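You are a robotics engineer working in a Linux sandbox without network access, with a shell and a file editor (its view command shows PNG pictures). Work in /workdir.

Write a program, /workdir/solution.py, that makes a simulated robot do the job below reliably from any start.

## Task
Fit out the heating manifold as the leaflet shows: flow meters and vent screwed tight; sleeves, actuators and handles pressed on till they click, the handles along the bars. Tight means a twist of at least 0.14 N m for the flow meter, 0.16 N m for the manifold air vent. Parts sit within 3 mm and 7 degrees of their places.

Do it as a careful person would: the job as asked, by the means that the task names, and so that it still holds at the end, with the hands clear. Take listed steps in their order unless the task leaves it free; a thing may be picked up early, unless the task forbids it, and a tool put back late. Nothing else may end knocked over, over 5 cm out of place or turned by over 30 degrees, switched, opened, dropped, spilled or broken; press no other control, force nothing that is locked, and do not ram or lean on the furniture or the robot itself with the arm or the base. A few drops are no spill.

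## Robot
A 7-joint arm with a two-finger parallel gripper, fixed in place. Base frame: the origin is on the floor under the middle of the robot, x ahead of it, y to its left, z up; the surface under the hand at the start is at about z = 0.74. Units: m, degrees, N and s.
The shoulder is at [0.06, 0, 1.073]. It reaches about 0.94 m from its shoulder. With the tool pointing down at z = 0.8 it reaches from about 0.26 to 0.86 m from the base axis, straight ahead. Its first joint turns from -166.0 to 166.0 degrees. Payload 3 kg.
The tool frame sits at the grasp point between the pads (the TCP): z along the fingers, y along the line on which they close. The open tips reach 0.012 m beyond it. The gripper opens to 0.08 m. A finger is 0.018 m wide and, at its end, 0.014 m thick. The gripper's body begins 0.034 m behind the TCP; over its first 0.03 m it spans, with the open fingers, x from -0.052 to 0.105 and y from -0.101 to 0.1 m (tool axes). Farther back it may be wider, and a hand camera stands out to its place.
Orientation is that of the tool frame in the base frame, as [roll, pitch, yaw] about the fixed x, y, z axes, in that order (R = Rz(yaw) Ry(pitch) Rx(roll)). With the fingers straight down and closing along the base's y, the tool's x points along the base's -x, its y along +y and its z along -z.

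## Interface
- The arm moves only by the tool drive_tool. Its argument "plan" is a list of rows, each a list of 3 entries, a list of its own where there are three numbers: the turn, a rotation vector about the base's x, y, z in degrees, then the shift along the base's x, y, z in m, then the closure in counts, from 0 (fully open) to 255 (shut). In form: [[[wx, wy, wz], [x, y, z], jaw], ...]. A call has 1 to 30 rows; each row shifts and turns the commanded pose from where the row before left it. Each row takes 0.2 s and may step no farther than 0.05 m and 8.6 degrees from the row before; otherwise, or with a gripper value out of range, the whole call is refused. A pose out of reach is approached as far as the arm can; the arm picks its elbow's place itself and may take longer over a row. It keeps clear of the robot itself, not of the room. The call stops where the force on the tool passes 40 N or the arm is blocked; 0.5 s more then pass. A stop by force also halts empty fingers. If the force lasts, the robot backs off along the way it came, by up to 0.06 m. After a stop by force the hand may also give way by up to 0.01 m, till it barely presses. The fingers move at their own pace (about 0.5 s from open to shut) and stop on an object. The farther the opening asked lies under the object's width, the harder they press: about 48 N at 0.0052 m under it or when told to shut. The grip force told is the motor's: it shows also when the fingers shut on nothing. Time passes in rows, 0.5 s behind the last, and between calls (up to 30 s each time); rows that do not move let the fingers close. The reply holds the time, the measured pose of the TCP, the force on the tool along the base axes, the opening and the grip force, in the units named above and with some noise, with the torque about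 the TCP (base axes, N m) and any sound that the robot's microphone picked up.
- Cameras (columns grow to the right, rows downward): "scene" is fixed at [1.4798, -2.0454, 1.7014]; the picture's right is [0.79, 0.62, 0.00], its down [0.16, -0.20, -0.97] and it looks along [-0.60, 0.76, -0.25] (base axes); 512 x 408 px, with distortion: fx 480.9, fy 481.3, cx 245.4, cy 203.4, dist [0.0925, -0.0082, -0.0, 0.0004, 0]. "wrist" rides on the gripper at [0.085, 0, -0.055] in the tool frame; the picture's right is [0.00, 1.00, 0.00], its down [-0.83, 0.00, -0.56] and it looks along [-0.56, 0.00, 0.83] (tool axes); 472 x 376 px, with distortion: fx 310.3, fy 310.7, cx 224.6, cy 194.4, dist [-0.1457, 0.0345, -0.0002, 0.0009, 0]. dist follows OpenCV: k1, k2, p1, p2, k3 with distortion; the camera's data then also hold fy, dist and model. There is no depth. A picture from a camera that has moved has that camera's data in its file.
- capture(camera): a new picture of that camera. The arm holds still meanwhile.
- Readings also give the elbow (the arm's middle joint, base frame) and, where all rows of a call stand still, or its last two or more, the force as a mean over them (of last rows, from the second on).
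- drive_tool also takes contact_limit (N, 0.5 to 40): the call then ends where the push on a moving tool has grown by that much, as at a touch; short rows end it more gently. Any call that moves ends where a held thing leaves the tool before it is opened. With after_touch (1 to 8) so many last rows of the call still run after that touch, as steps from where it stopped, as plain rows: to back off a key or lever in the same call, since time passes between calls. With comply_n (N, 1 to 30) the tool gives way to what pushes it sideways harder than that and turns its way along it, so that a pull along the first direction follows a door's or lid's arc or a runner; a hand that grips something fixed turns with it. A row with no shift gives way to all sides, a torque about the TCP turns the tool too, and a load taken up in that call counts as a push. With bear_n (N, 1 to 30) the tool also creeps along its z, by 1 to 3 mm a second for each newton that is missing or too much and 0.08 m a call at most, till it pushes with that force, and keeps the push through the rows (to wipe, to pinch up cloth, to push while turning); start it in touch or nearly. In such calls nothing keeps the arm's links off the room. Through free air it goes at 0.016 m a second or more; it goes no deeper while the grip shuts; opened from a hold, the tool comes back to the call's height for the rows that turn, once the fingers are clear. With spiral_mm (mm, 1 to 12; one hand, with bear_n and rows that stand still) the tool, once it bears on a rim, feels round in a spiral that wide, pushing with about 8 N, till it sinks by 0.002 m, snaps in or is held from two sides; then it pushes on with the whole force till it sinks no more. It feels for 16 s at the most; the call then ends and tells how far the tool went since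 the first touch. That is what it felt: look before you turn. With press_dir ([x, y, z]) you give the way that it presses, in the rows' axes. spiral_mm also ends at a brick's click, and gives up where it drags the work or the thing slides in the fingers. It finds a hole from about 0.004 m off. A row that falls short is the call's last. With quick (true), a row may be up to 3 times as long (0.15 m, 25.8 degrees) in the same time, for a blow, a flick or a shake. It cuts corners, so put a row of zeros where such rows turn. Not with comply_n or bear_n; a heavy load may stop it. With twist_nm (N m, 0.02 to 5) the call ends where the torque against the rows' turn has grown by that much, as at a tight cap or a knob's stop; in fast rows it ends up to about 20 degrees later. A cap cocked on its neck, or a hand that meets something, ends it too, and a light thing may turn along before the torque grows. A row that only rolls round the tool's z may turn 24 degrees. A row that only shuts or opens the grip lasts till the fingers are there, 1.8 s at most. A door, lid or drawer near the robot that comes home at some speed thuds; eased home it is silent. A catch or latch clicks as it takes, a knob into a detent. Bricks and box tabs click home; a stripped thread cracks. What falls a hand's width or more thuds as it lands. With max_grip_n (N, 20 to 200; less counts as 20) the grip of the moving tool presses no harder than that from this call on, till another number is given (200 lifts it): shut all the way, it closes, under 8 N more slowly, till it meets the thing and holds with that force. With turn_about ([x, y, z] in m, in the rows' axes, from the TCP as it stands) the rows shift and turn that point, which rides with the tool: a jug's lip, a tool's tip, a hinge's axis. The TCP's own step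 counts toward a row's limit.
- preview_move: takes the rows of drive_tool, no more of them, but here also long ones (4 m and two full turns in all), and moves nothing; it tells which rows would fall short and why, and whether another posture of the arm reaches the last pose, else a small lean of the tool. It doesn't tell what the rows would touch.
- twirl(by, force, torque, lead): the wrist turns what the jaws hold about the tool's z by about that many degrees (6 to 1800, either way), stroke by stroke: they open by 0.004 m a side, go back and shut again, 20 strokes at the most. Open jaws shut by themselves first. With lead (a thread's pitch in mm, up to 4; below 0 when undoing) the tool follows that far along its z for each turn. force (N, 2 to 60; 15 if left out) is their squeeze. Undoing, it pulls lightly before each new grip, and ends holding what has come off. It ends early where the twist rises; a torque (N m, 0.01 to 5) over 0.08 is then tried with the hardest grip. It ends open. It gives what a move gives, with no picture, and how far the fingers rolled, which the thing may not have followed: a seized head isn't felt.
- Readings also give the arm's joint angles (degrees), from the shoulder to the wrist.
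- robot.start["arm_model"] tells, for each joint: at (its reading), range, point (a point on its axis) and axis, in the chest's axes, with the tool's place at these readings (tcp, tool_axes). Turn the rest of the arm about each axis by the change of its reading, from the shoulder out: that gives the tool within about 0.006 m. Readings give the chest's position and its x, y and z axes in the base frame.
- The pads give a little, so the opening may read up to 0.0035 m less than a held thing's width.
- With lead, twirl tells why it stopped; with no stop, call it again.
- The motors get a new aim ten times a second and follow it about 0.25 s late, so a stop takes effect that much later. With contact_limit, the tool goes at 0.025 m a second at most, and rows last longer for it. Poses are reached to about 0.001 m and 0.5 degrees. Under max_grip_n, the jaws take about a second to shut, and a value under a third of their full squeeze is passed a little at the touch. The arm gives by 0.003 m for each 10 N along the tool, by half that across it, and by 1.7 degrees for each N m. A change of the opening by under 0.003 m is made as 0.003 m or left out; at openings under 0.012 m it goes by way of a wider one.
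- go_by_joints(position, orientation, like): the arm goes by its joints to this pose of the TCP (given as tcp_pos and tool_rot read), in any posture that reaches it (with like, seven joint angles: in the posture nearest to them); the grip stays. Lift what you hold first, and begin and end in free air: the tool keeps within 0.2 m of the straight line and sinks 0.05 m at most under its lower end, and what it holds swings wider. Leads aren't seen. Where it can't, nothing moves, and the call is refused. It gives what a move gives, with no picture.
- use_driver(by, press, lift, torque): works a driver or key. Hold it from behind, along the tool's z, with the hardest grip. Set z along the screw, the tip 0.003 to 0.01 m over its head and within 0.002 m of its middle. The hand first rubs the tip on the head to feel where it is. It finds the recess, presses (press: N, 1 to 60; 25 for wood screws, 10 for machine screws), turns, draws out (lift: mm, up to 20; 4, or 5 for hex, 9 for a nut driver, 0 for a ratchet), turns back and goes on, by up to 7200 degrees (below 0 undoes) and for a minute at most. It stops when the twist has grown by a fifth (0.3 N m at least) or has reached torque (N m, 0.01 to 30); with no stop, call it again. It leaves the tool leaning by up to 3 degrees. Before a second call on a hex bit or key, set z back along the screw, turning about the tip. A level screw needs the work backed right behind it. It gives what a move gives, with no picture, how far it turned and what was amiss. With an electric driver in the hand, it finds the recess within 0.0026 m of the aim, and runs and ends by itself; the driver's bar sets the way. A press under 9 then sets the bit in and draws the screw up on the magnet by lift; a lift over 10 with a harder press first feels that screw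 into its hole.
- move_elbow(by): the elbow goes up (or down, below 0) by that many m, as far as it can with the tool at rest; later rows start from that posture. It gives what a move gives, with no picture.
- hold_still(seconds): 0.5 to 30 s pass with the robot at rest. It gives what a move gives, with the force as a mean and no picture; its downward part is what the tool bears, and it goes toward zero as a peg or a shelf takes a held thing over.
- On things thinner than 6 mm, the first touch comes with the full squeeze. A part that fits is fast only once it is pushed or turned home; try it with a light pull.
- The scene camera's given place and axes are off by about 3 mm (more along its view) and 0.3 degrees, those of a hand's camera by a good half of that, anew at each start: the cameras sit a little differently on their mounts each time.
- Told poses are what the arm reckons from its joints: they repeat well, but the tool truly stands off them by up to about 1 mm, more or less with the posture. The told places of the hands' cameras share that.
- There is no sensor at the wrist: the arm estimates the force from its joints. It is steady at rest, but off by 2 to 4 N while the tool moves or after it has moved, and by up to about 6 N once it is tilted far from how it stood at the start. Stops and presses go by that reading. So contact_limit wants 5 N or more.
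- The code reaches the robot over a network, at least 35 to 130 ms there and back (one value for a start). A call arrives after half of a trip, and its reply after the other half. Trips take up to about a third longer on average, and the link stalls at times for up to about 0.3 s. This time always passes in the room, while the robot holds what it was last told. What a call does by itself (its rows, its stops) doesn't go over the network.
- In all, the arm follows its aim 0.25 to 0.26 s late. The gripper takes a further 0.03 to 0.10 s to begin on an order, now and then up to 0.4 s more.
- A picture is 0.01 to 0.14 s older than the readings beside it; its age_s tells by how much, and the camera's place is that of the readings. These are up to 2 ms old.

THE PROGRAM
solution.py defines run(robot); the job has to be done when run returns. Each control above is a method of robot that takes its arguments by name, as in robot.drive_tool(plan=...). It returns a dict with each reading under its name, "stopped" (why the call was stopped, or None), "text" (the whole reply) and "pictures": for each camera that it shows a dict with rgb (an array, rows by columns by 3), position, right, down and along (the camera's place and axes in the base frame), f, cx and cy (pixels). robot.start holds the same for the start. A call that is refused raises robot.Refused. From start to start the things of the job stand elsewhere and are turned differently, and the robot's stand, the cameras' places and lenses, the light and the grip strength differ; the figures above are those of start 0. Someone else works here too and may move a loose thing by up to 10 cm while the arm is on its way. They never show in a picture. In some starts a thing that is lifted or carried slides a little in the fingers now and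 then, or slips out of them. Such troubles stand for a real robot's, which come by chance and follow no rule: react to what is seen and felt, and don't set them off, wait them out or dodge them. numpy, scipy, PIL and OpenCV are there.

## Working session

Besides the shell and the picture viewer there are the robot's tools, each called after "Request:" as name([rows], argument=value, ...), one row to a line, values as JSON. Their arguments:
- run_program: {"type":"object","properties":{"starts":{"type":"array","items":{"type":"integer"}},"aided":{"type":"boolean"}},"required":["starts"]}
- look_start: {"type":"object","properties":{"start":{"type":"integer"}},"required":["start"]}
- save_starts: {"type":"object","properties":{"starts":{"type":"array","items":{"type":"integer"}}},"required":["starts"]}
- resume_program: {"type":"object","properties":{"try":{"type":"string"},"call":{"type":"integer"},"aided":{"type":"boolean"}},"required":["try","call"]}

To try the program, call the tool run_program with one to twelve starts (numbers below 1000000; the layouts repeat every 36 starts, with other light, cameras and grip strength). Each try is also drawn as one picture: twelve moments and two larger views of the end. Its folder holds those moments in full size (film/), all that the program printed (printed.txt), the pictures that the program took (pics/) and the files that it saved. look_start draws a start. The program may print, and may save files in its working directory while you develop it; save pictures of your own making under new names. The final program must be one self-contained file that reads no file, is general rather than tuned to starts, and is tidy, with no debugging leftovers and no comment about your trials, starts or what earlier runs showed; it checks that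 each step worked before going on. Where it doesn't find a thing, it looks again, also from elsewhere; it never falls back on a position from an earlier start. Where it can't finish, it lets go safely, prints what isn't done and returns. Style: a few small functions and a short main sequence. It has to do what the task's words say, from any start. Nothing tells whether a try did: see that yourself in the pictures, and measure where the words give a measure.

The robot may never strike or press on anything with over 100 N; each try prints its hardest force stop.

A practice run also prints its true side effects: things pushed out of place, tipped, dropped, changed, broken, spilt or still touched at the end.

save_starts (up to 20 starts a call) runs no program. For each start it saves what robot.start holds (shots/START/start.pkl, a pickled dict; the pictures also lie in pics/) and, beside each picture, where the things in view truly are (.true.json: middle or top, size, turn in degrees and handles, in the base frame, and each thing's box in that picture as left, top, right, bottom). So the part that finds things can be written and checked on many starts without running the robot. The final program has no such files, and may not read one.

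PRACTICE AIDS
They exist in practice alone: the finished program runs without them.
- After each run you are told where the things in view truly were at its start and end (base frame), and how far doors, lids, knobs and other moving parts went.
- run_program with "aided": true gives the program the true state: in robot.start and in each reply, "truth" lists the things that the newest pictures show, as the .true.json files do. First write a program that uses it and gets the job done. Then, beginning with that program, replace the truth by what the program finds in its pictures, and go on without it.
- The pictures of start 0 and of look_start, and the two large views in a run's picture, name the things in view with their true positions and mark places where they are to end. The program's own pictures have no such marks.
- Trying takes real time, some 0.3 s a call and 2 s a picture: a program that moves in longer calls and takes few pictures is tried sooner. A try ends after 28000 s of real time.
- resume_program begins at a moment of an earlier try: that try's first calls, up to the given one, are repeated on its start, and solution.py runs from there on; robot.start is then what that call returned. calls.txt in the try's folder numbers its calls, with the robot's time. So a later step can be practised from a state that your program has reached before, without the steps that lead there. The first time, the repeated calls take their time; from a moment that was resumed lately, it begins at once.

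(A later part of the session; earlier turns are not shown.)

View /tmp/a.png

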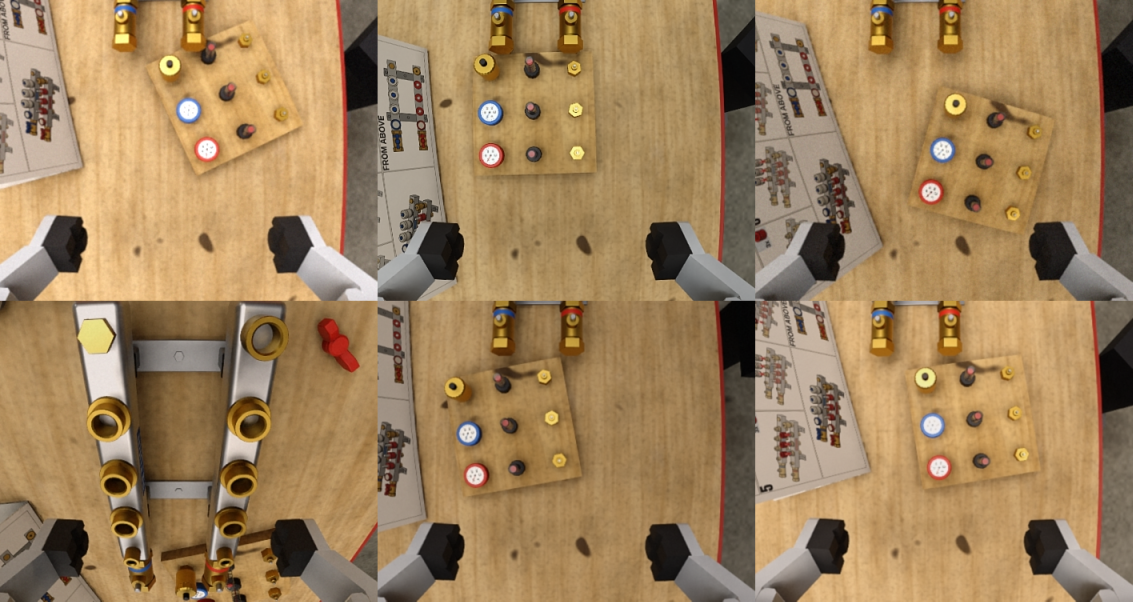

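```bash
cd /workdir; ls; wc -l src/*; cat src/a_head.py; cat src/d_plan.py
```

```text
dev
final_v1.py
pics
runs
shots
solution.py
src
src_v1
src_v2
src_v3
src_v4
src_v5
src_v6
start0
  104 src/a_head.py
  211 src/b_shapes.py
  239 src/c_vision.py
  198 src/d_plan.py
  104 src/e_arm.py
  196 src/f_bench.py
  290 src/g_job.py
   56 src/z_dev.py
 1398 total
"""Fit out the heating manifold as its leaflet shows, guided by the wrist camera.

Lengths are in mm and angles in degrees; a pose is a 4 x 4 matrix in the base frame.
"""
from dataclasses import dataclass
from functools import lru_cache
from itertools import product

import cv2
import numpy as np
from numpy.linalg import inv, norm
from scipy.ndimage import maximum_filter1d
from scipy.optimize import least_squares
from scipy.spatial import ConvexHull
from scipy.spatial.transform import Rotation

BENCH = 740
SHOULDER = np.array([60, 0, 1073])


class Mishap(Exception):
    """A step did not work out."""


# ---------------------------------------------------------------- poses

def shift(x=0.0, y=0.0, z=0.0):
    pose = np.eye(4)
    pose[:3, 3] = x, y, z
    return pose


def turn(x=0.0, y=0.0, z=0.0):
    pose = np.eye(4)
    pose[:3, :3] = cv2.Rodrigues(np.radians([float(x), y, z]))[0]
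    return pose


def nudge(six):
    return shift(*six[:3]) @ turn(*six[3:])


def apply(pose, points):
    return np.asarray(points, float) @ pose[:3, :3].T + pose[:3, 3]


def place_of(pose):
    return pose[:3, 3].copy()


def heading(vector):
    return np.degrees(np.arctan2(vector[1], vector[0]))


def yaw_of(pose):
    return heading((pose[1, 1], -pose[0, 1]))


def lean_of(pose):
    return np.degrees(np.arccos(np.clip(pose[2, 2], -1, 1)))


def apart(a, b):
    return norm(a[:2, 3] - b[:2, 3])


def wrap(angle, period=360):
    return (angle + period / 2) % period - period / 2


def unit(vectors):
    return vectors / (norm(vectors, axis=-1, keepdims=True) + 1e-9)


def stance(place, yaw, tilt=0.0):
    """A tool pose with level jaws: the camera looks towards yaw, and tilt swings the fingers that way."""
    return shift(*place) @ turn(z=yaw) @ turn(y=180 - tilt)


def tilt_of(tool):
    fingers = (turn(z=-yaw_of(tool)) @ tool)[:3, 2]
    return heading((-fingers[2], fingers[0]))


def bearing(tool):
    return heading(place_of(tool) - SHOULDER)


def twist_of(tool):
    """How far the wrist is turned from the middle of its range."""
    return wrap(yaw_of(tool) - bearing(tool) - 45)


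def between(start, goal, step=45):
    """Poses along a straight line, with the wrist turning the way round that its range allows."""
    swing = twist_of(goal) - twist_of(start) + wrap(bearing(goal) - bearing(start))
    dip, way = tilt_of(goal) - tilt_of(start), place_of(goal) - place_of(start)
    count = int(max(norm(way) / step, np.hypot(swing, dip) / 7.5)) + 1
    return [stance(place_of(start) + way * share, yaw_of(start) + swing * share, tilt_of(start) + dip * share)
            for share in np.arange(1, count) / count] + [goal]


def raised(tool, level):
    return shift(z=max(level - tool[2, 3], 0)) @ tool


# ---------------------------------------------------------------- planning

UPPER_ARM, LOWER_ARM, HAND = (82.5, 316), (-82.5, 384), (88, 207)       # across and along each link
MARGINS = {9: 0, 5: 12, 2: 40}      # room left round the hand, and what it costs to have so little
TILTS = (0, -10, -20, -30, -35, -40, -45, -50, -55, 10, 20, 30)
SPOTS = sorted(product(range(-150, 151, 75), (-185, -250)), key=lambda spot: abs(spot[0]) / 4 - spot[1])
DETOUR, SKEWED = 300, 1500      # the costs of putting a part down on the way, and of a hold that is askew
RIGHTING = 5                    # the cost of each degree by which a part is left leaning


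def posture(tool):
    """(joint angles, the wrist's pose) with the elbow at its highest, or None if the tool is out of reach."""
    spin, fingers = np.radians(np.arange(-110, 111)), tool[:3, 2]
    side = np.cross((0, 0, 1), place_of(tool) - SHOULDER)
    side = unit(side - fingers * (side @ fingers))
    hinges = np.outer(np.cos(spin), side) + np.outer(np.sin(spin), np.cross(fingers, side))
    wrists = apply(tool, (0, 0, -HAND[1])) + HAND[0] * np.cross(hinges, fingers) - SHOULDER
    reach, swing = norm(wrists, axis=1), np.arctan2(wrists[:, 1], wrists[:, 0])

    def slope(link, other, way):
        corner = (norm(link) ** 2 + reach ** 2 - norm(other) ** 2) / (2 * norm(link) * reach)
        return np.arccos(wrists[:, 2] / reach) + way * np.arccos(np.clip(corner, -1, 1)) - np.arctan2(*link)

    upper, lower = slope(UPPER_ARM, LOWER_ARM, -1), slope(LOWER_ARM, UPPER_ARM, 1)
    forearms = np.c_[np.sin(lower) * np.cos(swing), np.sin(lower) * np.sin(swing), np.cos(lower)]
    skew = np.abs((forearms * hinges).sum(axis=1))
    k = np.argmin(skew + 0.004 * np.abs(spin))
    wrist = np.eye(4)
    wrist[:3] = np.transpose([np.cross(hinges[k], forearms[k]), hinges[k], forearms[k], wrists[k] + SHOULDER])
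    swing, upper, lower = np.degrees([swing[k], upper[k], lower[k]])
    roll, hand = inv(turn(z=swing) @ turn(y=lower)) @ wrist, inv(wrist) @ tool
    bend, twist = heading(hand[2::-2, 2]), wrap(heading(hand[1, 1::-1]) + 45)
    if skew[k] < 0.02 and 260 < reach[k] < 717 and -25 < bend < 165 and abs(twist) < 150 and abs(twist_of(tool)) < 150:
        return np.array([swing, upper, 0, lower - upper, heading(roll[:, 0]), bend, twist - 45]), wrist
    return None


@lru_cache
def hand_points(opening):
    return np.concatenate([solid.skin() for solid in fingers(opening) + PALM])


class Terrain:
    """How high things stand, on a plan of the bench with a cell for each mm."""

    def __init__(self, things, manifold):
        self.corner, self.along = np.round(place_of(manifold)[:2]) - 700, yaw_of(manifold)
        heights = np.full((1400, 1400), BENCH, np.float32)
        for solid, pose in [(solid, pose) for solids, pose in things for solid in solids]:
            cells = self.cells(apply(pose, solid.corners))
            box = tuple(slice(low, high + 1) for low, high in zip(cells.min(axis=0), cells.max(axis=0)))
            planes = solid.planes @ inv(pose)
            rise = np.where(np.abs(planes[:, 2]) < 1e-4, 1e-4, planes[:, 2])
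            levels = -((np.moveaxis(np.mgrid[box], 0, 2) + self.corner) @ planes[:, :2].T + planes[:, 3]) / rise
            top, bottom = levels[..., rise > 0].min(axis=2), levels[..., rise < 0].max(axis=2)
            heights[box] = np.maximum(heights[box], np.where(top >= bottom, top, 0))
        self.heights = {margin: cv2.dilate(heights, cv2.getStructuringElement(cv2.MORPH_ELLIPSE, (2 * margin + 1,) * 2))
                        for margin in MARGINS}
        patch = [(x, y, 3) for x, y in product(range(-36, 37, 9), repeat=2)]
        self.spots = [manifold @ shift(*spot) for spot in SPOTS if self.under(manifold @ shift(*spot), patch, 9)]

    def cells(self, points):
        return np.clip(np.round(points[:, :2] - self.corner).astype(int), 0, 1399)

    def under(self, pose, points, margin):
        """Whether everything stays under these points; a few of them are tried first."""
        return all((self.heights[margin][tuple(self.cells(some).T)] + 1.4 < some[:, 2]).all()
                   for some in (apply(pose, points[::every]) for every in (41, 1)))

    def cost(self, tool, width):
        """(cost, opening) of coming straight down to this pose round a thing that wide; infinite without room."""
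        for margin, cost in MARGINS.items():
            opening = min(round(width + 5 + 1.5 * margin), 80)
            if self.under(tool, hand_points(opening), margin):
                reached = posture(tool)
                if not reached or not self.under(reached[1], FOREARM, 9):
                    break
                stretch = max(norm(place_of(reached[1]) - SHOULDER) - 690, 0)
                return cost + abs(twist_of(tool)) / 20 + abs(reached[0][4]) / 10 + stretch, opening
        return np.inf, 80

    def cheapest(self, ways, onward=lambda tool, width: 0):
        """(cost, tool pose, opening) of the best of these ways, each (cost, tool pose, width), the cheapest first."""
        best = np.inf, None, 80
        for cost, tool, width in ways:
            if cost >= best[0]:
                break
            extra, opening = self.cost(tool, width)
            if cost + extra < best[0] and cost + extra + onward(tool, width) < best[0]:
                best = cost + extra + onward(tool, width), tool, opening
        return best

    def way_out(self, tool, held, opening):
        """The nearest tool pose to this one from which a held part can rise without catching under anything."""
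        for distance, angle in product((0, 4, 8, 14, 20, 30), range(0, 360, 20)):
            moved = shift(*turn(z=angle)[:2, 0] * distance) @ tool
            if self.under(moved @ held.pose, held.kind.corners, 2) and self.under(moved, hand_points(opening), 2):
                return moved
        return tool

    def route(self, start, goal, held):
        """Poses that carry a held part to the goal, no higher than what stands in the way demands."""
        tops = cv2.dilate(self.heights[9], np.ones((25, 25))) + 22
        poses, levels = [start] + between(start, goal, 25), []
        for tool in poses:
            reached = posture(tool)
            points = np.r_[apply(tool, hand_points(80)), apply(tool @ held.pose, held.kind.corners),
                           apply(reached[1] if reached else tool @ shift(z=-HAND[1]), FOREARM)]
            levels.append(tool[2, 3] + (tops[tuple(self.cells(points).T)] - points[:, 2]).max())
        levels = maximum_filter1d(np.maximum(levels, start[2, 3]), 3)
        levels[-1] = max(levels[-1], goal[2, 3])
        levels = np.minimum(np.maximum.accumulate(levels), np.maximum.accumulate(levels[::-1])[::-1])
        return [shift(z=level - tool[2, 3]) @ tool for tool, level in zip(poses, levels)] + [goal]


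def askew(held):
    """Whether the pads meet a part at a slant, so that it may turn between them."""
    return abs(held.pose[1, 2]) > 0.2 or (held.kind.period == 180 and 0.5 < abs(held.pose[1, 0]) < 0.97)


def grasps(terrain, part, tilts=TILTS):
    """The ways to hold a part between level jaws, the cheapest first."""
    kind, pose, upright = part.kind, part.pose, abs(part.pose[2, 2]) > 0.9
    own, yaws = heading(pose[:, 0 if upright else 2]), {}
    square = {0: 0, 60: 60, 180: 90}[kind.period] if upright else 180     # from one square hold to the next
    for yaw in [*terrain.along + np.arange(0, 360, 10), *own + np.arange(0, 360 * bool(square), 30)]:
        skew = abs(wrap(yaw - own, square)) if square else 0
        if square < 90 or not 1 < skew < 20:
            yaws[yaw] = skew + SKEWED * (square >= 90 and skew > 1)
    offsets = [(0, 0), (0, -4), (0, -8), (0, -12), (4, 0), (-4, 0)]
    ways = [(yaws[yaw] + 60 * bool(tilt) + max(-tilt, 2 * tilt) + 1.5 * abs(rise) + 6 * abs(x) - 2 * z,
             yaw, tilt, rise, x, z)
            for yaw, tilt, rise, (x, z) in product(yaws, tilts, (9, 6, 3, 1, 0, -4, -8, -12, -18), offsets)]
    for cost, yaw, tilt, rise, x, z in sorted(ways):
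        tool = stance(apply(pose, (0, 0, kind.grip + rise)), yaw, tilt) @ shift(x, 0, z)
        held = inv(tool) @ pose
        x, _, z = apply(held, [(0, 0, z) for z in range(*kind.waist)]).T
        if np.sum((np.abs(x) < 7.5) & (-7.5 < z) & (z < 10.5)) > 5:
            _, y, z = apply(held, kind.corners).T
            wide = cost > SKEWED or (kind.period == 180 and abs(held[1, 0]) > 0.7)
            if z.min() > -31 and (np.abs(y).max() < 36 or not wide):
                yield cost, tool, 2 * np.abs(y).max() if wide else kind.width


def places(terrain, held, width, seat, tilt):
    """The ways to put down a part held with the hand so tilted, the cheapest first: on its seat or on the bench."""
    kind, ways, rests = held.kind, [], [(RIGHTING * 90, tilt)]
    if not askew(held):
        slant = heading((stance((0, 0, 0), 0) @ held.pose)[2::-2, 2])
        if seat is not None and abs(slant) < (12 if kind.clicks else 48):
            ways = [(abs(slant), seat @ turn(z=yaw) @ inv(held.pose)) for yaw in range(0, 360, kind.period or 15)]
        rests = [(RIGHTING * lean + 8 * abs(give), wrap(slant - side * lean + give))
                 for lean, side, give in product(kind.leans, (1, -1), (0, 5, -5, 15, -15))
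                 if (abs(give) < 9 or lean or kind.clicks) and (lean % 180 or side > 0)]
    for cost, tilt in rests:
        rest = kind.grounding(stance((0, 0, 0), 0, tilt) @ held.pose) @ stance((0, 0, 0), 0, tilt)
        if -56 < tilt < 46 and apply(rest, hand_points(80))[:, 2].min() > 1.4:
            ways += [(DETOUR + cost + rank, spot @ turn(z=yaw) @ rest)
                     for rank, spot in enumerate(terrain.spots) for yaw in range(0, 360, 30)]
    return sorted([(cost + abs(wrap(yaw_of(tool) - terrain.along, 180)) / 3, tool, width) for cost, tool in ways],
                  key=lambda way: way[0])


def rake(terrain, part):
    """The tool poses from and to which one fingertip can drag a part nearer by its top, or None."""
    away, top = turn(z=heading(part.middle - SHOULDER)), apply(part.pose, part.kind.corners)[:, 2].max()
    for beyond, swing, tilt in product(range(12, -7, -3), (40, 30, 20), (-65, -60, -55, -50)):
        stroke = [shift(*part.middle[:2], top) @ away @ stance(tip, 180 - swing, tilt) @ shift(9, 47, -12)
                  for tip in ((beyond, 0, 0), (beyond - 48, 0, -5))]
        if all(terrain.cost(tool, 80)[0] < np.inf for tool in stroke):
            return stroke
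    return None


def plan(terrain, part, seat):
    """(cost, tool pose, opening) of the grasp that makes for the best move of the part."""
    known = {}

    def onward(tool, width):
        held = Part(part.kind, inv(tool) @ part.pose)
        key = *held.pose[:3, 2:].round(1).ravel(), round(width), askew(held)
        if key not in known:
            known[key] = terrain.cheapest(places(terrain, held, width, seat, tilt_of(tool)))[0]
        return known[key]

    return terrain.cheapest(grasps(terrain, part), onward)


def destination(terrain, held, width, seat, tilt):
    """The tool pose for putting down a held part; if that leaves it lying, then so that the next hold can right it."""
    def onward(tool, _):
        part = Part(held.kind, tool @ held.pose)
        lean = lean_of(part.pose)
        return 100 * (lean > 30 and plan(terrain, part, seat)[0] > DETOUR + RIGHTING * (lean - 16))

    return terrain.cheapest(places(terrain, held, width, seat, tilt), onward)[1]
```

```bash
cd /workdir; cat src/g_job.py
```

```text
# ---------------------------------------------------------------- handling

IN_HAND, ON_BENCH = (0.4, 0.4, 0.5, 2, 1, 0.3), (1, 1, 5, 500, 500, 20)      # how stiffly a fit keeps to a known pose


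def approach(bench, terrain, part, seat):
    """Look closely at the part till the grasp planned on it stays the same; gives that grasp and its opening."""
    before = None
    for _ in range(5):
        cost, tool, opening = plan(terrain, part, seat)
        if tool is None:
            raise Mishap(f'there is no room to take the {part.kind.name}')
        note('plan', part.kind.name, cost, tool, tilt_of(tool), opening)  #DEV
        if before is not None and apart(tool, before) < 12 and lean_of(inv(before) @ tool) < 25:
            return tool, opening
        bench.arm.spread(max(opening, 45))
        bench.inspect(part, shift(z=65) @ tool)
        before = tool
    raise Mishap(f'the {part.kind.name} does not show clearly')


def take(bench, part, seat):
    """Pick a part up with a hold that suits the way on to the seat."""
    arm, terrain = bench.arm, bench.terrain(part)
    tool, opening = approach(bench, terrain, part, seat)
    if arm.off(shift(z=65) @ tool) > 15:
        arm.travel(shift(z=65) @ tool)
    arm.spread(opening)
    arm.move(shift(z=65) @ tool, shift(z=45) @ tool)
    arm.steady(shift(z=45) @ tool)
    if arm.feel(tool) > 3:
        raise Mishap(f'something is in the way of the {part.kind.name}')
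    held = Part(part.kind, inv(arm.pose) @ part.pose)
    arm.grip()
    if not 0.6 * part.kind.width < arm.opening < opening - 3:
        raise Mishap(f'the jaws missed the {part.kind.name}')
    bench.loose.remove(part)
    bench.held = held if askew(held) else Part(part.kind, squared(held.pose, part.kind))
    lifted = shift(z=bench.level_at(part.middle) + 6 - apply(part.pose, part.kind.corners)[:, 2].min()) @ arm.pose
    arm.sweep(lifted, terrain.way_out(lifted, held, round(arm.opening)), step=10)


def squared(pose, kind):
    """A part's pose in the tool's frame once the pads have centred it and set its axis square to them."""
    slant = turn(y=heading(pose[2::-2, 2]))
    spin = turn(z=heading((inv(slant) @ pose)[:, 0]))
    return shift(*apply(pose, kind.middle) * (1, 0, 1)) @ slant @ spin @ shift(*-kind.middle)


def find_held(view, kind, pose, frame):
    """(contrast, pose) of a held part: looked for near where it should be and, if nothing fits there, widely."""
    spins, fits = {0: [0], 60: [0, 30], 180: range(-24, 25, 8)}[kind.period], []
    for span, swing, doubt in ((8, 9, 0), (22, 45, 0.06)):
        for slant, spin in product(range(-swing, swing + 1, 9), spins):
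            turns = slant + np.array([-3, 0, 3])
            score, seen = locate(view, kind.solids, pose @ turn(z=spin), span, turns, frame, IN_HAND)
            fits.append((score - doubt, seen))
        if max(score for score, _ in fits) > 0.48:
            break
    return max(fits, key=lambda fit: fit[0])


def see_held(bench, view, slack):
    """Correct the held part's pose if it has slid or turned between the pads by more than the slack."""
    held, tool = bench.held, bench.arm.pose
    kind, pose, frame = held.kind, tool @ held.pose, tool @ turn(x=90)
    before = locate(view, kind.solids, pose, 0, frame=frame, stiffness=(2, 2, 2, 5, 9, 5))[0]
    score, seen = find_held(view, kind, pose, frame)
    marks = [(0, 0, kind.corners[:, 2].min()), (0, 0, 20), (80 * (kind.period == 180), 0, 0)]
    slid = norm(apply(seen, marks) - apply(pose, marks), axis=1).max()
    note('held', score, seen, 'before', before, 'slid', slid, 'lean', lean_of(inv(pose) @ seen), truth=kind)  #DEV
    if slid > slack and score > max(before + slack / 50, 0.25):
        print(f'The {kind.name} has shifted between the pads.')
        held.pose = squared(inv(tool) @ seen, kind)
        return True
    return False


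def carry(bench, seat, slack):
    """Bring the held part over its place and look at it; gives the tool pose there, and whether that is the seat."""
    arm, held, terrain = bench.arm, bench.held, bench.terrain()
    for _ in range(3):
        tool = destination(terrain, held, arm.opening, seat, tilt_of(arm.pose))
        if tool is None:
            raise Mishap(f'there is no room to put down the {held.kind.name}')
        seated = seat is not None and apart(tool @ held.pose, seat) < 1
        hover = shift(z=40 + seated * held.kind.entry) @ tool
        arm.sweep(*terrain.route(arm.pose, hover, held), step=30)
        if arm.off(hover) > 8:
            arm.travel(hover)
        view = bench.look()
        if askew(held) or not see_held(bench, view, slack):
            view.things.append((held.kind.solids, arm.pose @ held.pose))
            manifold = refine(view, FITTINGS, bench.manifold, seat, ON_BENCH) if seated else bench.manifold
            if seated: note('seat', contrast(view, FITTINGS, manifold[None])[0], inv(seat) @ manifold @ inv(bench.manifold) @ seat)  #DEV
            return manifold @ inv(bench.manifold) @ tool, seated
        slack = 3
    raise Mishap(f'the {held.kind.name} does not stay put between the pads')


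def touch_down(arm, tool, clearance):
    """Come down to the pose from that far above; gives how much of the way is left at the first touch."""
    above = shift(z=clearance) @ tool
    arm.move(raised(tool, arm.pose[2, 3]), above)
    arm.steady(above)
    return arm.feel(shift(z=-3) @ tool) - 3


def insert(arm, kind, tool):
    """Let the held part down on its seat, feeling round for the way in where it catches."""
    slack = 7 if kind.torque else 3.5
    gap = touch_down(arm, tool, kind.entry + 7)
    note('gap', gap, place_of(arm.pose) - place_of(tool))  #DEV
    if gap > slack:
        arm.stay(3, bear_n=12, spiral_mm=4, press_dir=[0, 0, -1])
        gap = arm.feel(shift(z=tool[2, 3] - 3 - arm.pose[2, 3]) @ arm.pose) - 3
        note('gap', gap, place_of(arm.pose) - place_of(tool))  #DEV
    if not arm.clicked and (gap > slack + 1 or apart(arm.pose, tool) > 7 or arm.opening < 3):
        raise Mishap(f'the {kind.name} does not go in')


def press(arm, kind):
    """Push the held part home by steps till it clicks, giving way to what pushes it sideways."""
    floor = arm.pose[2, 3] - 12
    for step in [3] * 9 + [6] * 8:
        if not arm.clicked and arm.pose[2, 3] > floor:
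            sideways = 0.15 * np.array(arm.reply['wrist_force'][:2])
            arm.follow([shift(*sideways, -step) @ arm.pose] * 2)
    if not arm.clicked:
        raise Mishap(f'the {kind.name} does not click')


def screw(arm, kind, seat):
    """Twirl the part that stands in its port till it is tight."""
    tool = stance(apply(seat, (0, 0, kind.grip + 5)), yaw_of(seat) + 180)
    if arm.off(tool) > 12:
        arm.travel(shift(z=45) @ tool)
    arm.feel(tool)
    for reserve in (1.45, 1.45, 1.3, 1.3, 1.2, 1.2, 1.1):     # the pads may slip before they reach the higher ones
        arm.steady(shift(*(tool - arm.pose)[:2, 3]) @ arm.pose)
        stopped = arm.call('twirl', by=900, force=20, torque=reserve * kind.torque, lead=1.5)
        arm.spread(kind.width + 11)
        note('twirl', stopped, arm.pose)  #DEV
        if stopped and 'torque asked' in stopped:
            return
    raise Mishap(f'the {kind.name} does not come tight')


def deliver(bench, seat):
    """Bring the held part on to its seat, or else down on the bench; gives whether it is on the seat."""
    arm, kind = bench.arm, bench.held.kind
    for place, slack in ((seat, 3), (seat, 0), (None, 3), (None, 3)):
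        try:
            arm.clicked = False
            tool, seated = carry(bench, place, slack)
            if seated:
                insert(arm, kind, tool)
                if kind.period == 180 and not arm.clicked and see_held(bench, bench.look(), 3):
                    raise Mishap(f'the {kind.name} is not along the bar')
                if kind.clicks:
                    press(arm, kind)
            elif touch_down(arm, tool, 20) > 15:
                raise Mishap(f'something is under the {kind.name}')
            return seated
        except Mishap as trouble:
            if arm.opening < 3:
                raise
            print(f'Trying again, as {trouble}.')
            note('RETRY', trouble)  #DEV
            arm.withdraw(45)
    raise Mishap(f'the {kind.name} cannot be put down')


def put(bench, seat):
    """Fit the held part and check it, or else leave it on the bench to be taken anew."""
    arm, seated = bench.arm, deliver(bench, seat)
    part, bench.held = Part(bench.held.kind, arm.pose @ bench.held.pose), None
    kind = part.kind
    arm.release()
    if not seated:
        bench.loose.append(part.settled())
        return arm.withdraw(65)
    if kind.torque:
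        screw(arm, kind, seat)
    arm.move(shift(z=25) @ arm.pose)
    arm.spread(80)
    arm.move(shift(z=45) @ arm.pose)
    if not (kind.clicks or kind.torque):
        if abs(tilt_of(arm.pose)) > 15:
            arm.travel(stance(apply(seat, (0, 0, 85)), yaw_of(seat) + 180))
        if not bench.on_seat(bench.look()):
            raise Mishap(f'the {kind.name} is not on its seat')
    bench.fitted.append(Part(kind, shift(*place_of(seat)) @ turn(z=heading(part.pose[:, 0]))))


# ---------------------------------------------------------------- the job

def draw_in(bench):
    """Drag a part that is beyond the jaws' reach nearer, even if that lays it over; gives whether there was one."""
    arm, bare = bench.arm, Terrain([], bench.manifold)
    for part in bench.loose:
        far = norm((part.middle - SHOULDER)[:2]) > 840 and plan(bare, part, None)[0] == np.inf
        stroke = far and rake(bench.terrain(part), part)
        if stroke:
            print(f'Drawing the {part.kind.name} nearer.')
            note('rake', *stroke)  #DEV
            arm.spread(80)
            arm.travel(shift(z=10) @ stroke[0])
            if arm.feel(shift(z=-6) @ stroke[0]) > 1:
                arm.follow([arm.pose] * 4 + between(arm.pose, stroke[1], 3), bear_n=7, press_dir=[0, 0, -1])
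            arm.withdraw(45)
            bench.survey()
            return True
    return False


def awkward(bench):
    """A loose part to bring forward now, as the arm could not get at it over the fitted manifold."""
    later = [(part.kind.solids, part.pose) for part in bench.to_do()]
    for part in bench.loose:
        if part.kind.clicks and part.kind is not bench.to_do()[0].kind and not part.handy:
            terrain = Terrain(bench.things([part]) + later, bench.manifold)
            part.handy = terrain.cheapest(grasps(terrain, part, (0, -10)))[0] < SKEWED
            if not part.handy and plan(bench.terrain(part), part, None)[0] < np.inf:
                return part
    return None


def choose(bench):
    """The part to move next and its seat, or None for the bench."""
    goal = bench.to_do()[0]
    parts = [part for part in bench.loose if part.kind is goal.kind]
    parts = [part for part in parts if apart(part.pose, goal.pose) < 10] or parts
    if not parts:
        raise Mishap(f'no {goal.kind.name} is to be seen')
    early = awkward(bench)
    if early:
        return early, None
    costs = [plan(bench.terrain(part), part, goal.pose)[0] for part in parts]
    if min(costs) < np.inf:
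        return parts[np.argmin(costs)], goal.pose
    for other, part in sorted(product(bench.loose, parts), key=lambda pair: pair[0].distance(pair[1].middle)):
        if 0 < other.distance(part.middle) < 130 and plan(bench.terrain(other), other, None)[0] < np.inf:
            return other, None
    bench.refuted += parts
    raise Mishap(f'there is no room to take the {goal.kind.name}')


def free_hand(bench):
    """Let go of anything between the fingers, no higher than over what it stands on, and go up."""
    arm = bench.arm
    if bench.held and arm.opening > 3:
        arm.feel(shift(z=BENCH + 12 - arm.pose[2, 3]) @ arm.pose)
    bench.held = None
    arm.release()
    arm.follow(between(arm.pose, raised(arm.pose, CRUISE), 20))


def fit_out(bench):
    """Move part after part till the leaflet's steps are done, looking afresh after each mishap."""
    stalled = 0
    while bench.to_do() and stalled < 16:
        done = len(bench.fitted)
        try:
            if not draw_in(bench):
                part, seat = choose(bench)
                take(bench, part, seat)
                put(bench, seat)
        except Mishap as trouble:
            print(f'Looking again, as {trouble}.')
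            note('MISHAP', trouble)  #DEV
            stalled += 1
            free_hand(bench)
            bench.survey()
        stalled = 0 if len(bench.fitted) > done else stalled + 1


def run(robot):
    bench = Bench(Arm(robot))
    try:
        bench.measure_manifold()
        bench.survey()
        fit_out(bench)
    except Mishap as trouble:
        print(f'Stopped, as {trouble}.')
    free_hand(bench)
    left = [kind.name for kind, _, _ in LEAFLET[len(bench.fitted):]]
    print('Not fitted: ' + ', '.join(left) if left else 'The manifold is fitted out.')
```

```bash
cd /workdir; cat src/b_shapes.py src/e_arm.py
```

```text
# ---------------------------------------------------------------- shapes

class Solid:
    """A convex piece of a thing, with points along its edges."""

    def __init__(self, colour, corners):
        self.colour, self.corners = colour, np.asarray(corners, float)
        hull = ConvexHull(self.corners)
        self.planes = np.unique(hull.equations.round(5), axis=0)
        edges = []
        for face, side in product(range(len(hull.simplices)), range(3)):
            other = hull.neighbors[face, side]
            normals = hull.equations[[face, other], :3]
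            if other > face and normals[0] @ normals[1] < 0.9999:
                a, b = self.corners[np.delete(hull.simplices[face], side)]
                count = max(1, round(norm(b - a) / 2))
                edges += [[a + (b - a) * (k + 0.5) / count, unit(b - a), *normals] for k in range(count)]
        self.edges = np.array(edges)

    def outside(self, points):
        """How far each point lies beyond each face."""
        return points @ self.planes[:, :3].T + self.planes[:, 3]

    def hides(self, points, eye, margin):
        rate = (eye - points) @ self.planes[:, :3].T + 1e-9
        reach = (margin - self.outside(points)) / rate
        return np.where(rate < 0, reach, 0).max(axis=1) < np.where(rate > 0, reach, 1).min(axis=1)

    def skin(self, step=5):
        """Points spread over the surface."""
        spans = zip(self.corners.min(axis=0), self.corners.max(axis=0))
        grid = np.array(list(product(*[np.linspace(a, b, int((b - a) / step) + 2) for a, b in spans])))
        depth = self.outside(grid).max(axis=1)
        return np.r_[grid[(depth < 0.01) & (depth > 1 - step)], self.edges[::2, 0], self.corners]


def lathe(colour, *rings, at=np.eye(4), sides=32):
    """The solid spanned by rings, each (radius, height)."""
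    angle = np.arange(sides) * 2 * np.pi / sides
    return Solid(colour, apply(at, [[r * np.cos(a), r * np.sin(a), z] for r, z in rings for a in angle]))


def loft(colour, *levels):
    """The solid spanned by rectangles, each (x range, y range, z)."""
    return Solid(colour, [(x, y, z) for xs, ys, z in levels for x in xs for y in ys])


def box(colour, *ranges):
    return Solid(colour, list(product(*ranges)))


def corners_of(solids, pose):
    return apply(pose, np.concatenate([solid.corners for solid in solids]))


def outline(solids, eye):
    """Points and directions of the creases and contours that show from the eye."""
    solids = [solid for solid in solids if solid.colour != 'clear']
    edges = np.concatenate([solid.edges for solid in solids])
    facing = np.einsum('nij,nj->ni', edges[:, 2:], eye - edges[:, 0]) > 0
    crease = (edges[:, 2] * edges[:, 3]).sum(axis=1) < 0.88
    edges = edges[(facing[:, 0] != facing[:, 1]) | (crease & facing[:, 0])]
    for solid in solids:
        edges = edges[~solid.hides(edges[:, 0], eye, -0.15)]
    return edges[:, 0], edges[:, 1]


@lru_cache
def fingers(opening):
    """The fingers in the tool's frame."""
    def span(side, inner, outer):
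        return side * (opening / 2 + inner), side * (opening / 2 + outer)
    return [loft('plain', *[((-half, half), span(side, inner, outer), z) for half, inner, outer, z in levels])
            for side in (-1, 1)
            for levels in ([(9, 0, 14, 12), (9.5, 0, 15.5, -8)], [(9.5, 3, 16, -7), (11, 6, 29, -34)])]


PALM = [loft('plain', ((-17, 17), (-101, 101), -33), ((-26, 26), (-104, 104), -60), ((-33, 33), (-104, 104), -100)),
        loft('plain', ((-53, 0), (-25, 25), -44), ((-53, 0), (-25, 25), -100)),
        loft('plain', ((72, 98), (-15, 15), -47), ((66, 107), (-15, 15), -58), ((66, 107), (-15, 15), -90)),
        loft('plain', ((0, 70), (-15, 15), -66), ((0, 70), (-15, 15), -100)),
        lathe('plain', (50, -100), (55, -260), sides=12)]
DRUM = lathe('plain', (57, -58), (57, 130), at=turn(x=-90), sides=12)
FOREARM = Solid('plain', np.r_[DRUM.corners, lathe('plain', (57, -260), (57, -259), sides=12).corners]).skin(12)


@dataclass(eq=False)
class Kind:
    """A sort of part; its origin is on its axis, at the face that it sits on."""
    name: str
    solids: list
    width: float    # between the pads
    waist: tuple    # the stretch of its axis that is so wide
    grip: float     # the best height to hold it at
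    leans: tuple    # the angles from upright at which it can rest on the bench
    level: float    # height of its seat over the bench
    entry: float    # how far above its seat it meets the fitting
    period: int = 0         # a turn that leaves it looking the same, 0 if it is round
    torque: float = 0.0     # the least N m that count as screwed tight
    clicks: bool = False

    def __post_init__(self):
        self.corners = corners_of(self.solids, np.eye(4))
        self.head = [solid for solid in self.solids if solid.corners[:, 2].max() > 0.5]
        self.middle = np.array([0, 0, (self.corners[:, 2].min() + self.corners[:, 2].max()) / 2])

    def grounding(self, pose):
        """The shift that brings a part so posed to rest on the origin."""
        return shift(*-apply(pose, self.middle)[:2], -apply(pose, self.corners)[:, 2].min())


@dataclass(eq=False)
class Part:
    kind: Kind
    pose: np.ndarray
    handy: bool = False     # known to stay within easy reach

    @property
    def middle(self):
        return apply(self.pose, self.kind.middle)

    def distance(self, point):
        """How far the point lies outside the part, seen from above."""
        plan = cv2.convexHull(np.float32(apply(self.pose, self.kind.corners)[:, :2]))
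        return -cv2.pointPolygonTest(plan, (float(point[0]), float(point[1])), True)

    def settled(self):
        """The part as it comes to rest on the bench when it is let go."""
        lean = min(self.kind.leans, key=lambda lean: abs(lean - lean_of(self.pose)))
        attitude = turn(z=heading(self.pose[:, 2]) + 90 if lean % 180 else heading(self.pose[:, 0])) @ turn(x=lean)
        return Part(self.kind, shift(*self.middle[:2], BENCH) @ self.kind.grounding(attitude) @ attitude)


def peg(length, *seals):
    return [lathe('brass', (7, -length), (7.9, 1 - length), (7.9, 0))] + [
        lathe('brass', (8.1, z - 0.8), (8.1, z + 0.8)) for z in seals]


def thermometer(colour):
    solids = [lathe('plain', (3.6, -15.6), (3.6, 0)), lathe(colour, (19.5, 0), (19.5, 11), (18.3, 13.3)),
              lathe('white', (14.2, 13.2), (14.2, 13.4))]
    return Kind(f'{colour} thermometer', solids, 38.5, (0, 12), 15, (0, 43, 90, 180), 92, 15)


def handle(colour):
    wing = [(6, 0), (19.3, 0), (27.9, 8.2), (27.9, 21.5), (18, 21.5), (6, 12.2)]
    solids = [Solid(colour, [(side * x, y, z) for x, z in wing for y in (-4.5, 4.5)]) for side in (-1, 1)]
    solids.append(lathe(colour, (9.7, 0), (9.7, 13.3), (8.3, 16)))
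    return Kind(f'{colour} handle', solids, 19.4, (7, 16), 15, (0, 90, 180), 84, 8, period=180, clicks=True)


INSERT = Kind('valve insert', peg(15.2, -4.2, -10.2) + [
    lathe('brass', (11.7, 0), (11.7, 11.5), at=turn(z=30), sides=6), lathe('brass', (4.5, 11.5), (4.5, 16.7)),
    lathe('plain', (1.8, 16.7), (1.8, 21), sides=16)], 20, (0, 12), 15, (0, 90), 92, 15, period=60)
METER = Kind('flow meter', peg(12, -4) + [
    lathe('black', (12.2, 0), (12.2, 13.3)), lathe('clear', (7, 13.3), (7, 50)),
    lathe('red', (4.4, 40), (4.4, 42.5))], 14, (28, 50), 29, (0, 99), 92, 12, torque=0.14)
VENT = Kind('air vent', peg(12.2, -4.2) + [
    lathe('plain', (10.8, 0), (10.8, 6.8)), lathe('brass', (12.2, 6.8), (16, 10.7), (16, 34.5)),
    lathe('brass', (16.9, 34.5), (16.9, 42.2), (14, 43.7)), lathe('black', (4.7, 43.7), (4.7, 52.7))],
    33, (11, 42), 30, (0, 88), 92, 12, torque=0.16)
SLEEVE = Kind('sleeve', [
    lathe('plain', (14.2, -0.1), (14.2, 0.1)), lathe('red', (16.7, 0), (16.7, 29.7)),
    lathe('black', (7.4, 29.6), (7.4, 29.8))], 33, (0, 30), 32, (0, 90, 180), 80, 35, clicks=True)
ACTUATOR = Kind('actuator', [
    lathe('white', (15, -0.1), (15, 0.1)), lathe('white', (18, 0), (18, 10.2)),
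    lathe('white', (20.5, 10.2), (20.5, 48.3)), lathe('white', (20.5, 48.3), (16.5, 52.5)),
    lathe('blue', (9, 52.5), (9, 54))], 40.5, (10, 48), 35, (0, 90, 180), 80, 24, clicks=True)
DIALS = {colour: thermometer(colour) for colour in ('red', 'blue')}
HANDLES = {colour: handle(colour) for colour in ('red', 'blue')}

# The board's frame lies on its top, at its middle hole.
BOARD = [box('wood', (-100, 100), (-100, 100), (-18, 0))]
HOLE = [lathe('black', (8, -0.2), (8, 0))]
HOLES = [(kind, shift(x, y)) for (y, x), kind in zip(product((-68, 0, 68), repeat=2),
                                                     [INSERT] * 3 + [METER] * 3 + [*DIALS.values(), VENT])]

# The manifold's frame lies on the bench under its middle; x runs from the valves to the vent.
FLOW, RETURN = -52, 52
PORTS, FEET, POCKET, STEM, END = (55, 0, -55), (84, -84), -112, -175, 113


def bar(y, colour):
    """One bar's body, and the fittings on it whose edges can be measured."""
    along = shift(0, y, 60) @ turn(y=90)
    body = [box('white', (-131, 134), (y - 16, y + 16), (44, 76)),
            lathe('brass', (17, -213), (17, -131), at=along, sides=12),
            lathe('brass', (19.5, -213), (19.5, -200), at=along, sides=12),
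            lathe(colour, (17.2, -161), (17.2, -153), at=along, sides=12),
            lathe('brass', (10, 76), (10, 82), at=shift(END, y), sides=12)]
    body += [box('plain', (x - 15, x + 15), (0, 1.6 * y), (0, 4)) for x in FEET]
    body += [lathe('plain', (11, low), (11, 44), at=shift(x, y), sides=8)
             for xs, low in ((FEET, 4), (PORTS, 20)) for x in xs]
    fittings = [lathe('brass', (8.8, 74), (8.8, 83.8), at=shift(STEM, y)),
                lathe('white', (4, 83.8), (4, 92), at=shift(STEM, y), sides=20)]
    fittings += [lathe('brass', (16.3, 76), (16.3, 79.3), at=shift(x, y)) for x in PORTS]
    for x, outer, inner in [(POCKET, 8.8, 5.8)] + [(x, 12.8, 9.6) for x in PORTS + (END,) * (y == FLOW)]:
        fittings += [lathe('brass', (outer, 76), (outer, 92), at=shift(x, y)),
                     lathe('plain', (inner, 91.9), (inner, 92.1), at=shift(x, y))]
    return body, fittings


BODY, FITTINGS = (sum(pieces, []) for pieces in zip(bar(FLOW, 'red'), bar(RETURN, 'blue')))

# The leaflet's steps in their order: what goes where on the manifold.
LEAFLET = ([(INSERT, x, RETURN) for x in PORTS] + [(METER, x, FLOW) for x in PORTS] + [(VENT, END, FLOW)]
           + [(SLEEVE, x, FLOW) for x in PORTS] + [(ACTUATOR, x, RETURN) for x in PORTS]
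           + [(DIALS['blue'], POCKET, RETURN), (DIALS['red'], POCKET, FLOW)]
           + [(HANDLES['blue'], STEM, RETURN), (HANDLES['red'], STEM, FLOW)])


# ---------------------------------------------------------------- moving

CRUISE = BENCH + 230
SHUT = 255


class Arm:
    """The robot, spoken to in poses."""

    def __init__(self, robot):
        self.robot, self.reply, self.jaw, self.clicked = robot, robot.start, 0, False
        if 'tcp_pos' not in self.reply: self.call('hold_still', seconds=0.5)  #DEV

    @property
    def pose(self):
        pose = shift(*np.multiply(self.reply['tcp_pos'], 1000))
        pose[:3, :3] = Rotation.from_euler('xyz', self.reply['tool_rot'], degrees=True).as_matrix()
        return pose

    @property
    def opening(self):
        return self.reply['opening'] * 1000

    def off(self, goal):
        """How far the hand is from the goal, its turn counted in."""
        return max(norm(apply(self.pose, point) - apply(goal, point)) for point in ((0, 0, 0), (80, 0, 0), (0, 80, 0)))

    def call(self, control, **arguments):
        """Gives why the call was stopped, if it was."""
        try:
            self.reply = getattr(self.robot, control)(**arguments)
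        except self.robot.Refused as refusal:
            return str(refusal)
        self.clicked |= any(sound in str(self.reply.get('heard')) for sound in ('snap', 'click'))
        return self.reply['stopped']

    def follow(self, poses, **options):
        rows = [[Rotation.from_matrix(b[:3, :3] @ a[:3, :3].T).as_rotvec(degrees=True).tolist(),
                 ((b - a)[:3, 3] / 1000).tolist(), self.jaw] for a, b in zip([self.pose] + poses, poses)]
        for first in range(0, len(rows), 30):
            stopped = self.call('drive_tool', plan=rows[first:first + 30], **options)
            if stopped:
                return stopped
        return None

    def stay(self, rows=1, **options):
        return self.follow([self.pose] * rows, **options)

    def sweep(self, *goals, step=45):
        """Go through free air by straight lines, as far as the joints allow."""
        stopped = self.follow(sum((between(a, b, step) for a, b in zip((self.pose,) + goals, goals)), []))
        if stopped:
            raise Mishap(stopped)

    def move(self, *goals):
        self.sweep(*goals)
        if self.off(goals[-1]) > 4:
            self.sweep(goals[-1])
        if self.off(goals[-1]) > 8:
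            raise Mishap('the arm fell short')

    def travel(self, goal):
        """Go over everything on the bench, and come down in the posture that the plans reckon with."""
        level = max(CRUISE, min(self.pose[2, 3], goal[2, 3]))
        over = raised(goal, level)
        self.sweep(raised(self.pose, level), over)
        reached = posture(over)
        if reached and (self.off(over) > 8 or norm((reached[0] - self.reply['joint angles'])[[2, 4]] * (1, 3)) > 28):
            angles = Rotation.from_matrix(over[:3, :3]).as_euler('xyz', degrees=True).tolist()
            position, like = (place_of(over) / 1000).tolist(), reached[0].tolist()
            self.call('go_by_joints', position=position, orientation=angles, like=like)
        self.move(*[over] * int(self.off(over) > 8), goal)

    def steady(self, goal):
        """Work off what the joints' friction has left of the way."""
        for _ in range(3):
            if apart(self.pose, goal) > 0.5:
                self.follow([goal])

    def feel(self, goal):
        """Go slowly till the first touch; gives how far above the goal that came."""
        self.follow(between(self.pose, goal, 4), contact_limit=7)
        return self.pose[2, 3] - goal[2, 3]

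    def spread(self, opening):
        """Ask for this opening from the next move on."""
        self.jaw = round(SHUT * max(1 - opening / 80, 0))

    def grip(self):
        self.jaw = SHUT
        self.stay(max_grip_n=45)

    def release(self):
        self.spread(self.opening + 11)
        self.stay()

    def withdraw(self, height):
        """Go straight up that far, slowly at first."""
        start = self.pose
        self.sweep(shift(z=20) @ start, step=10)
        if height > 20:
            self.sweep(shift(z=height) @ start)
```

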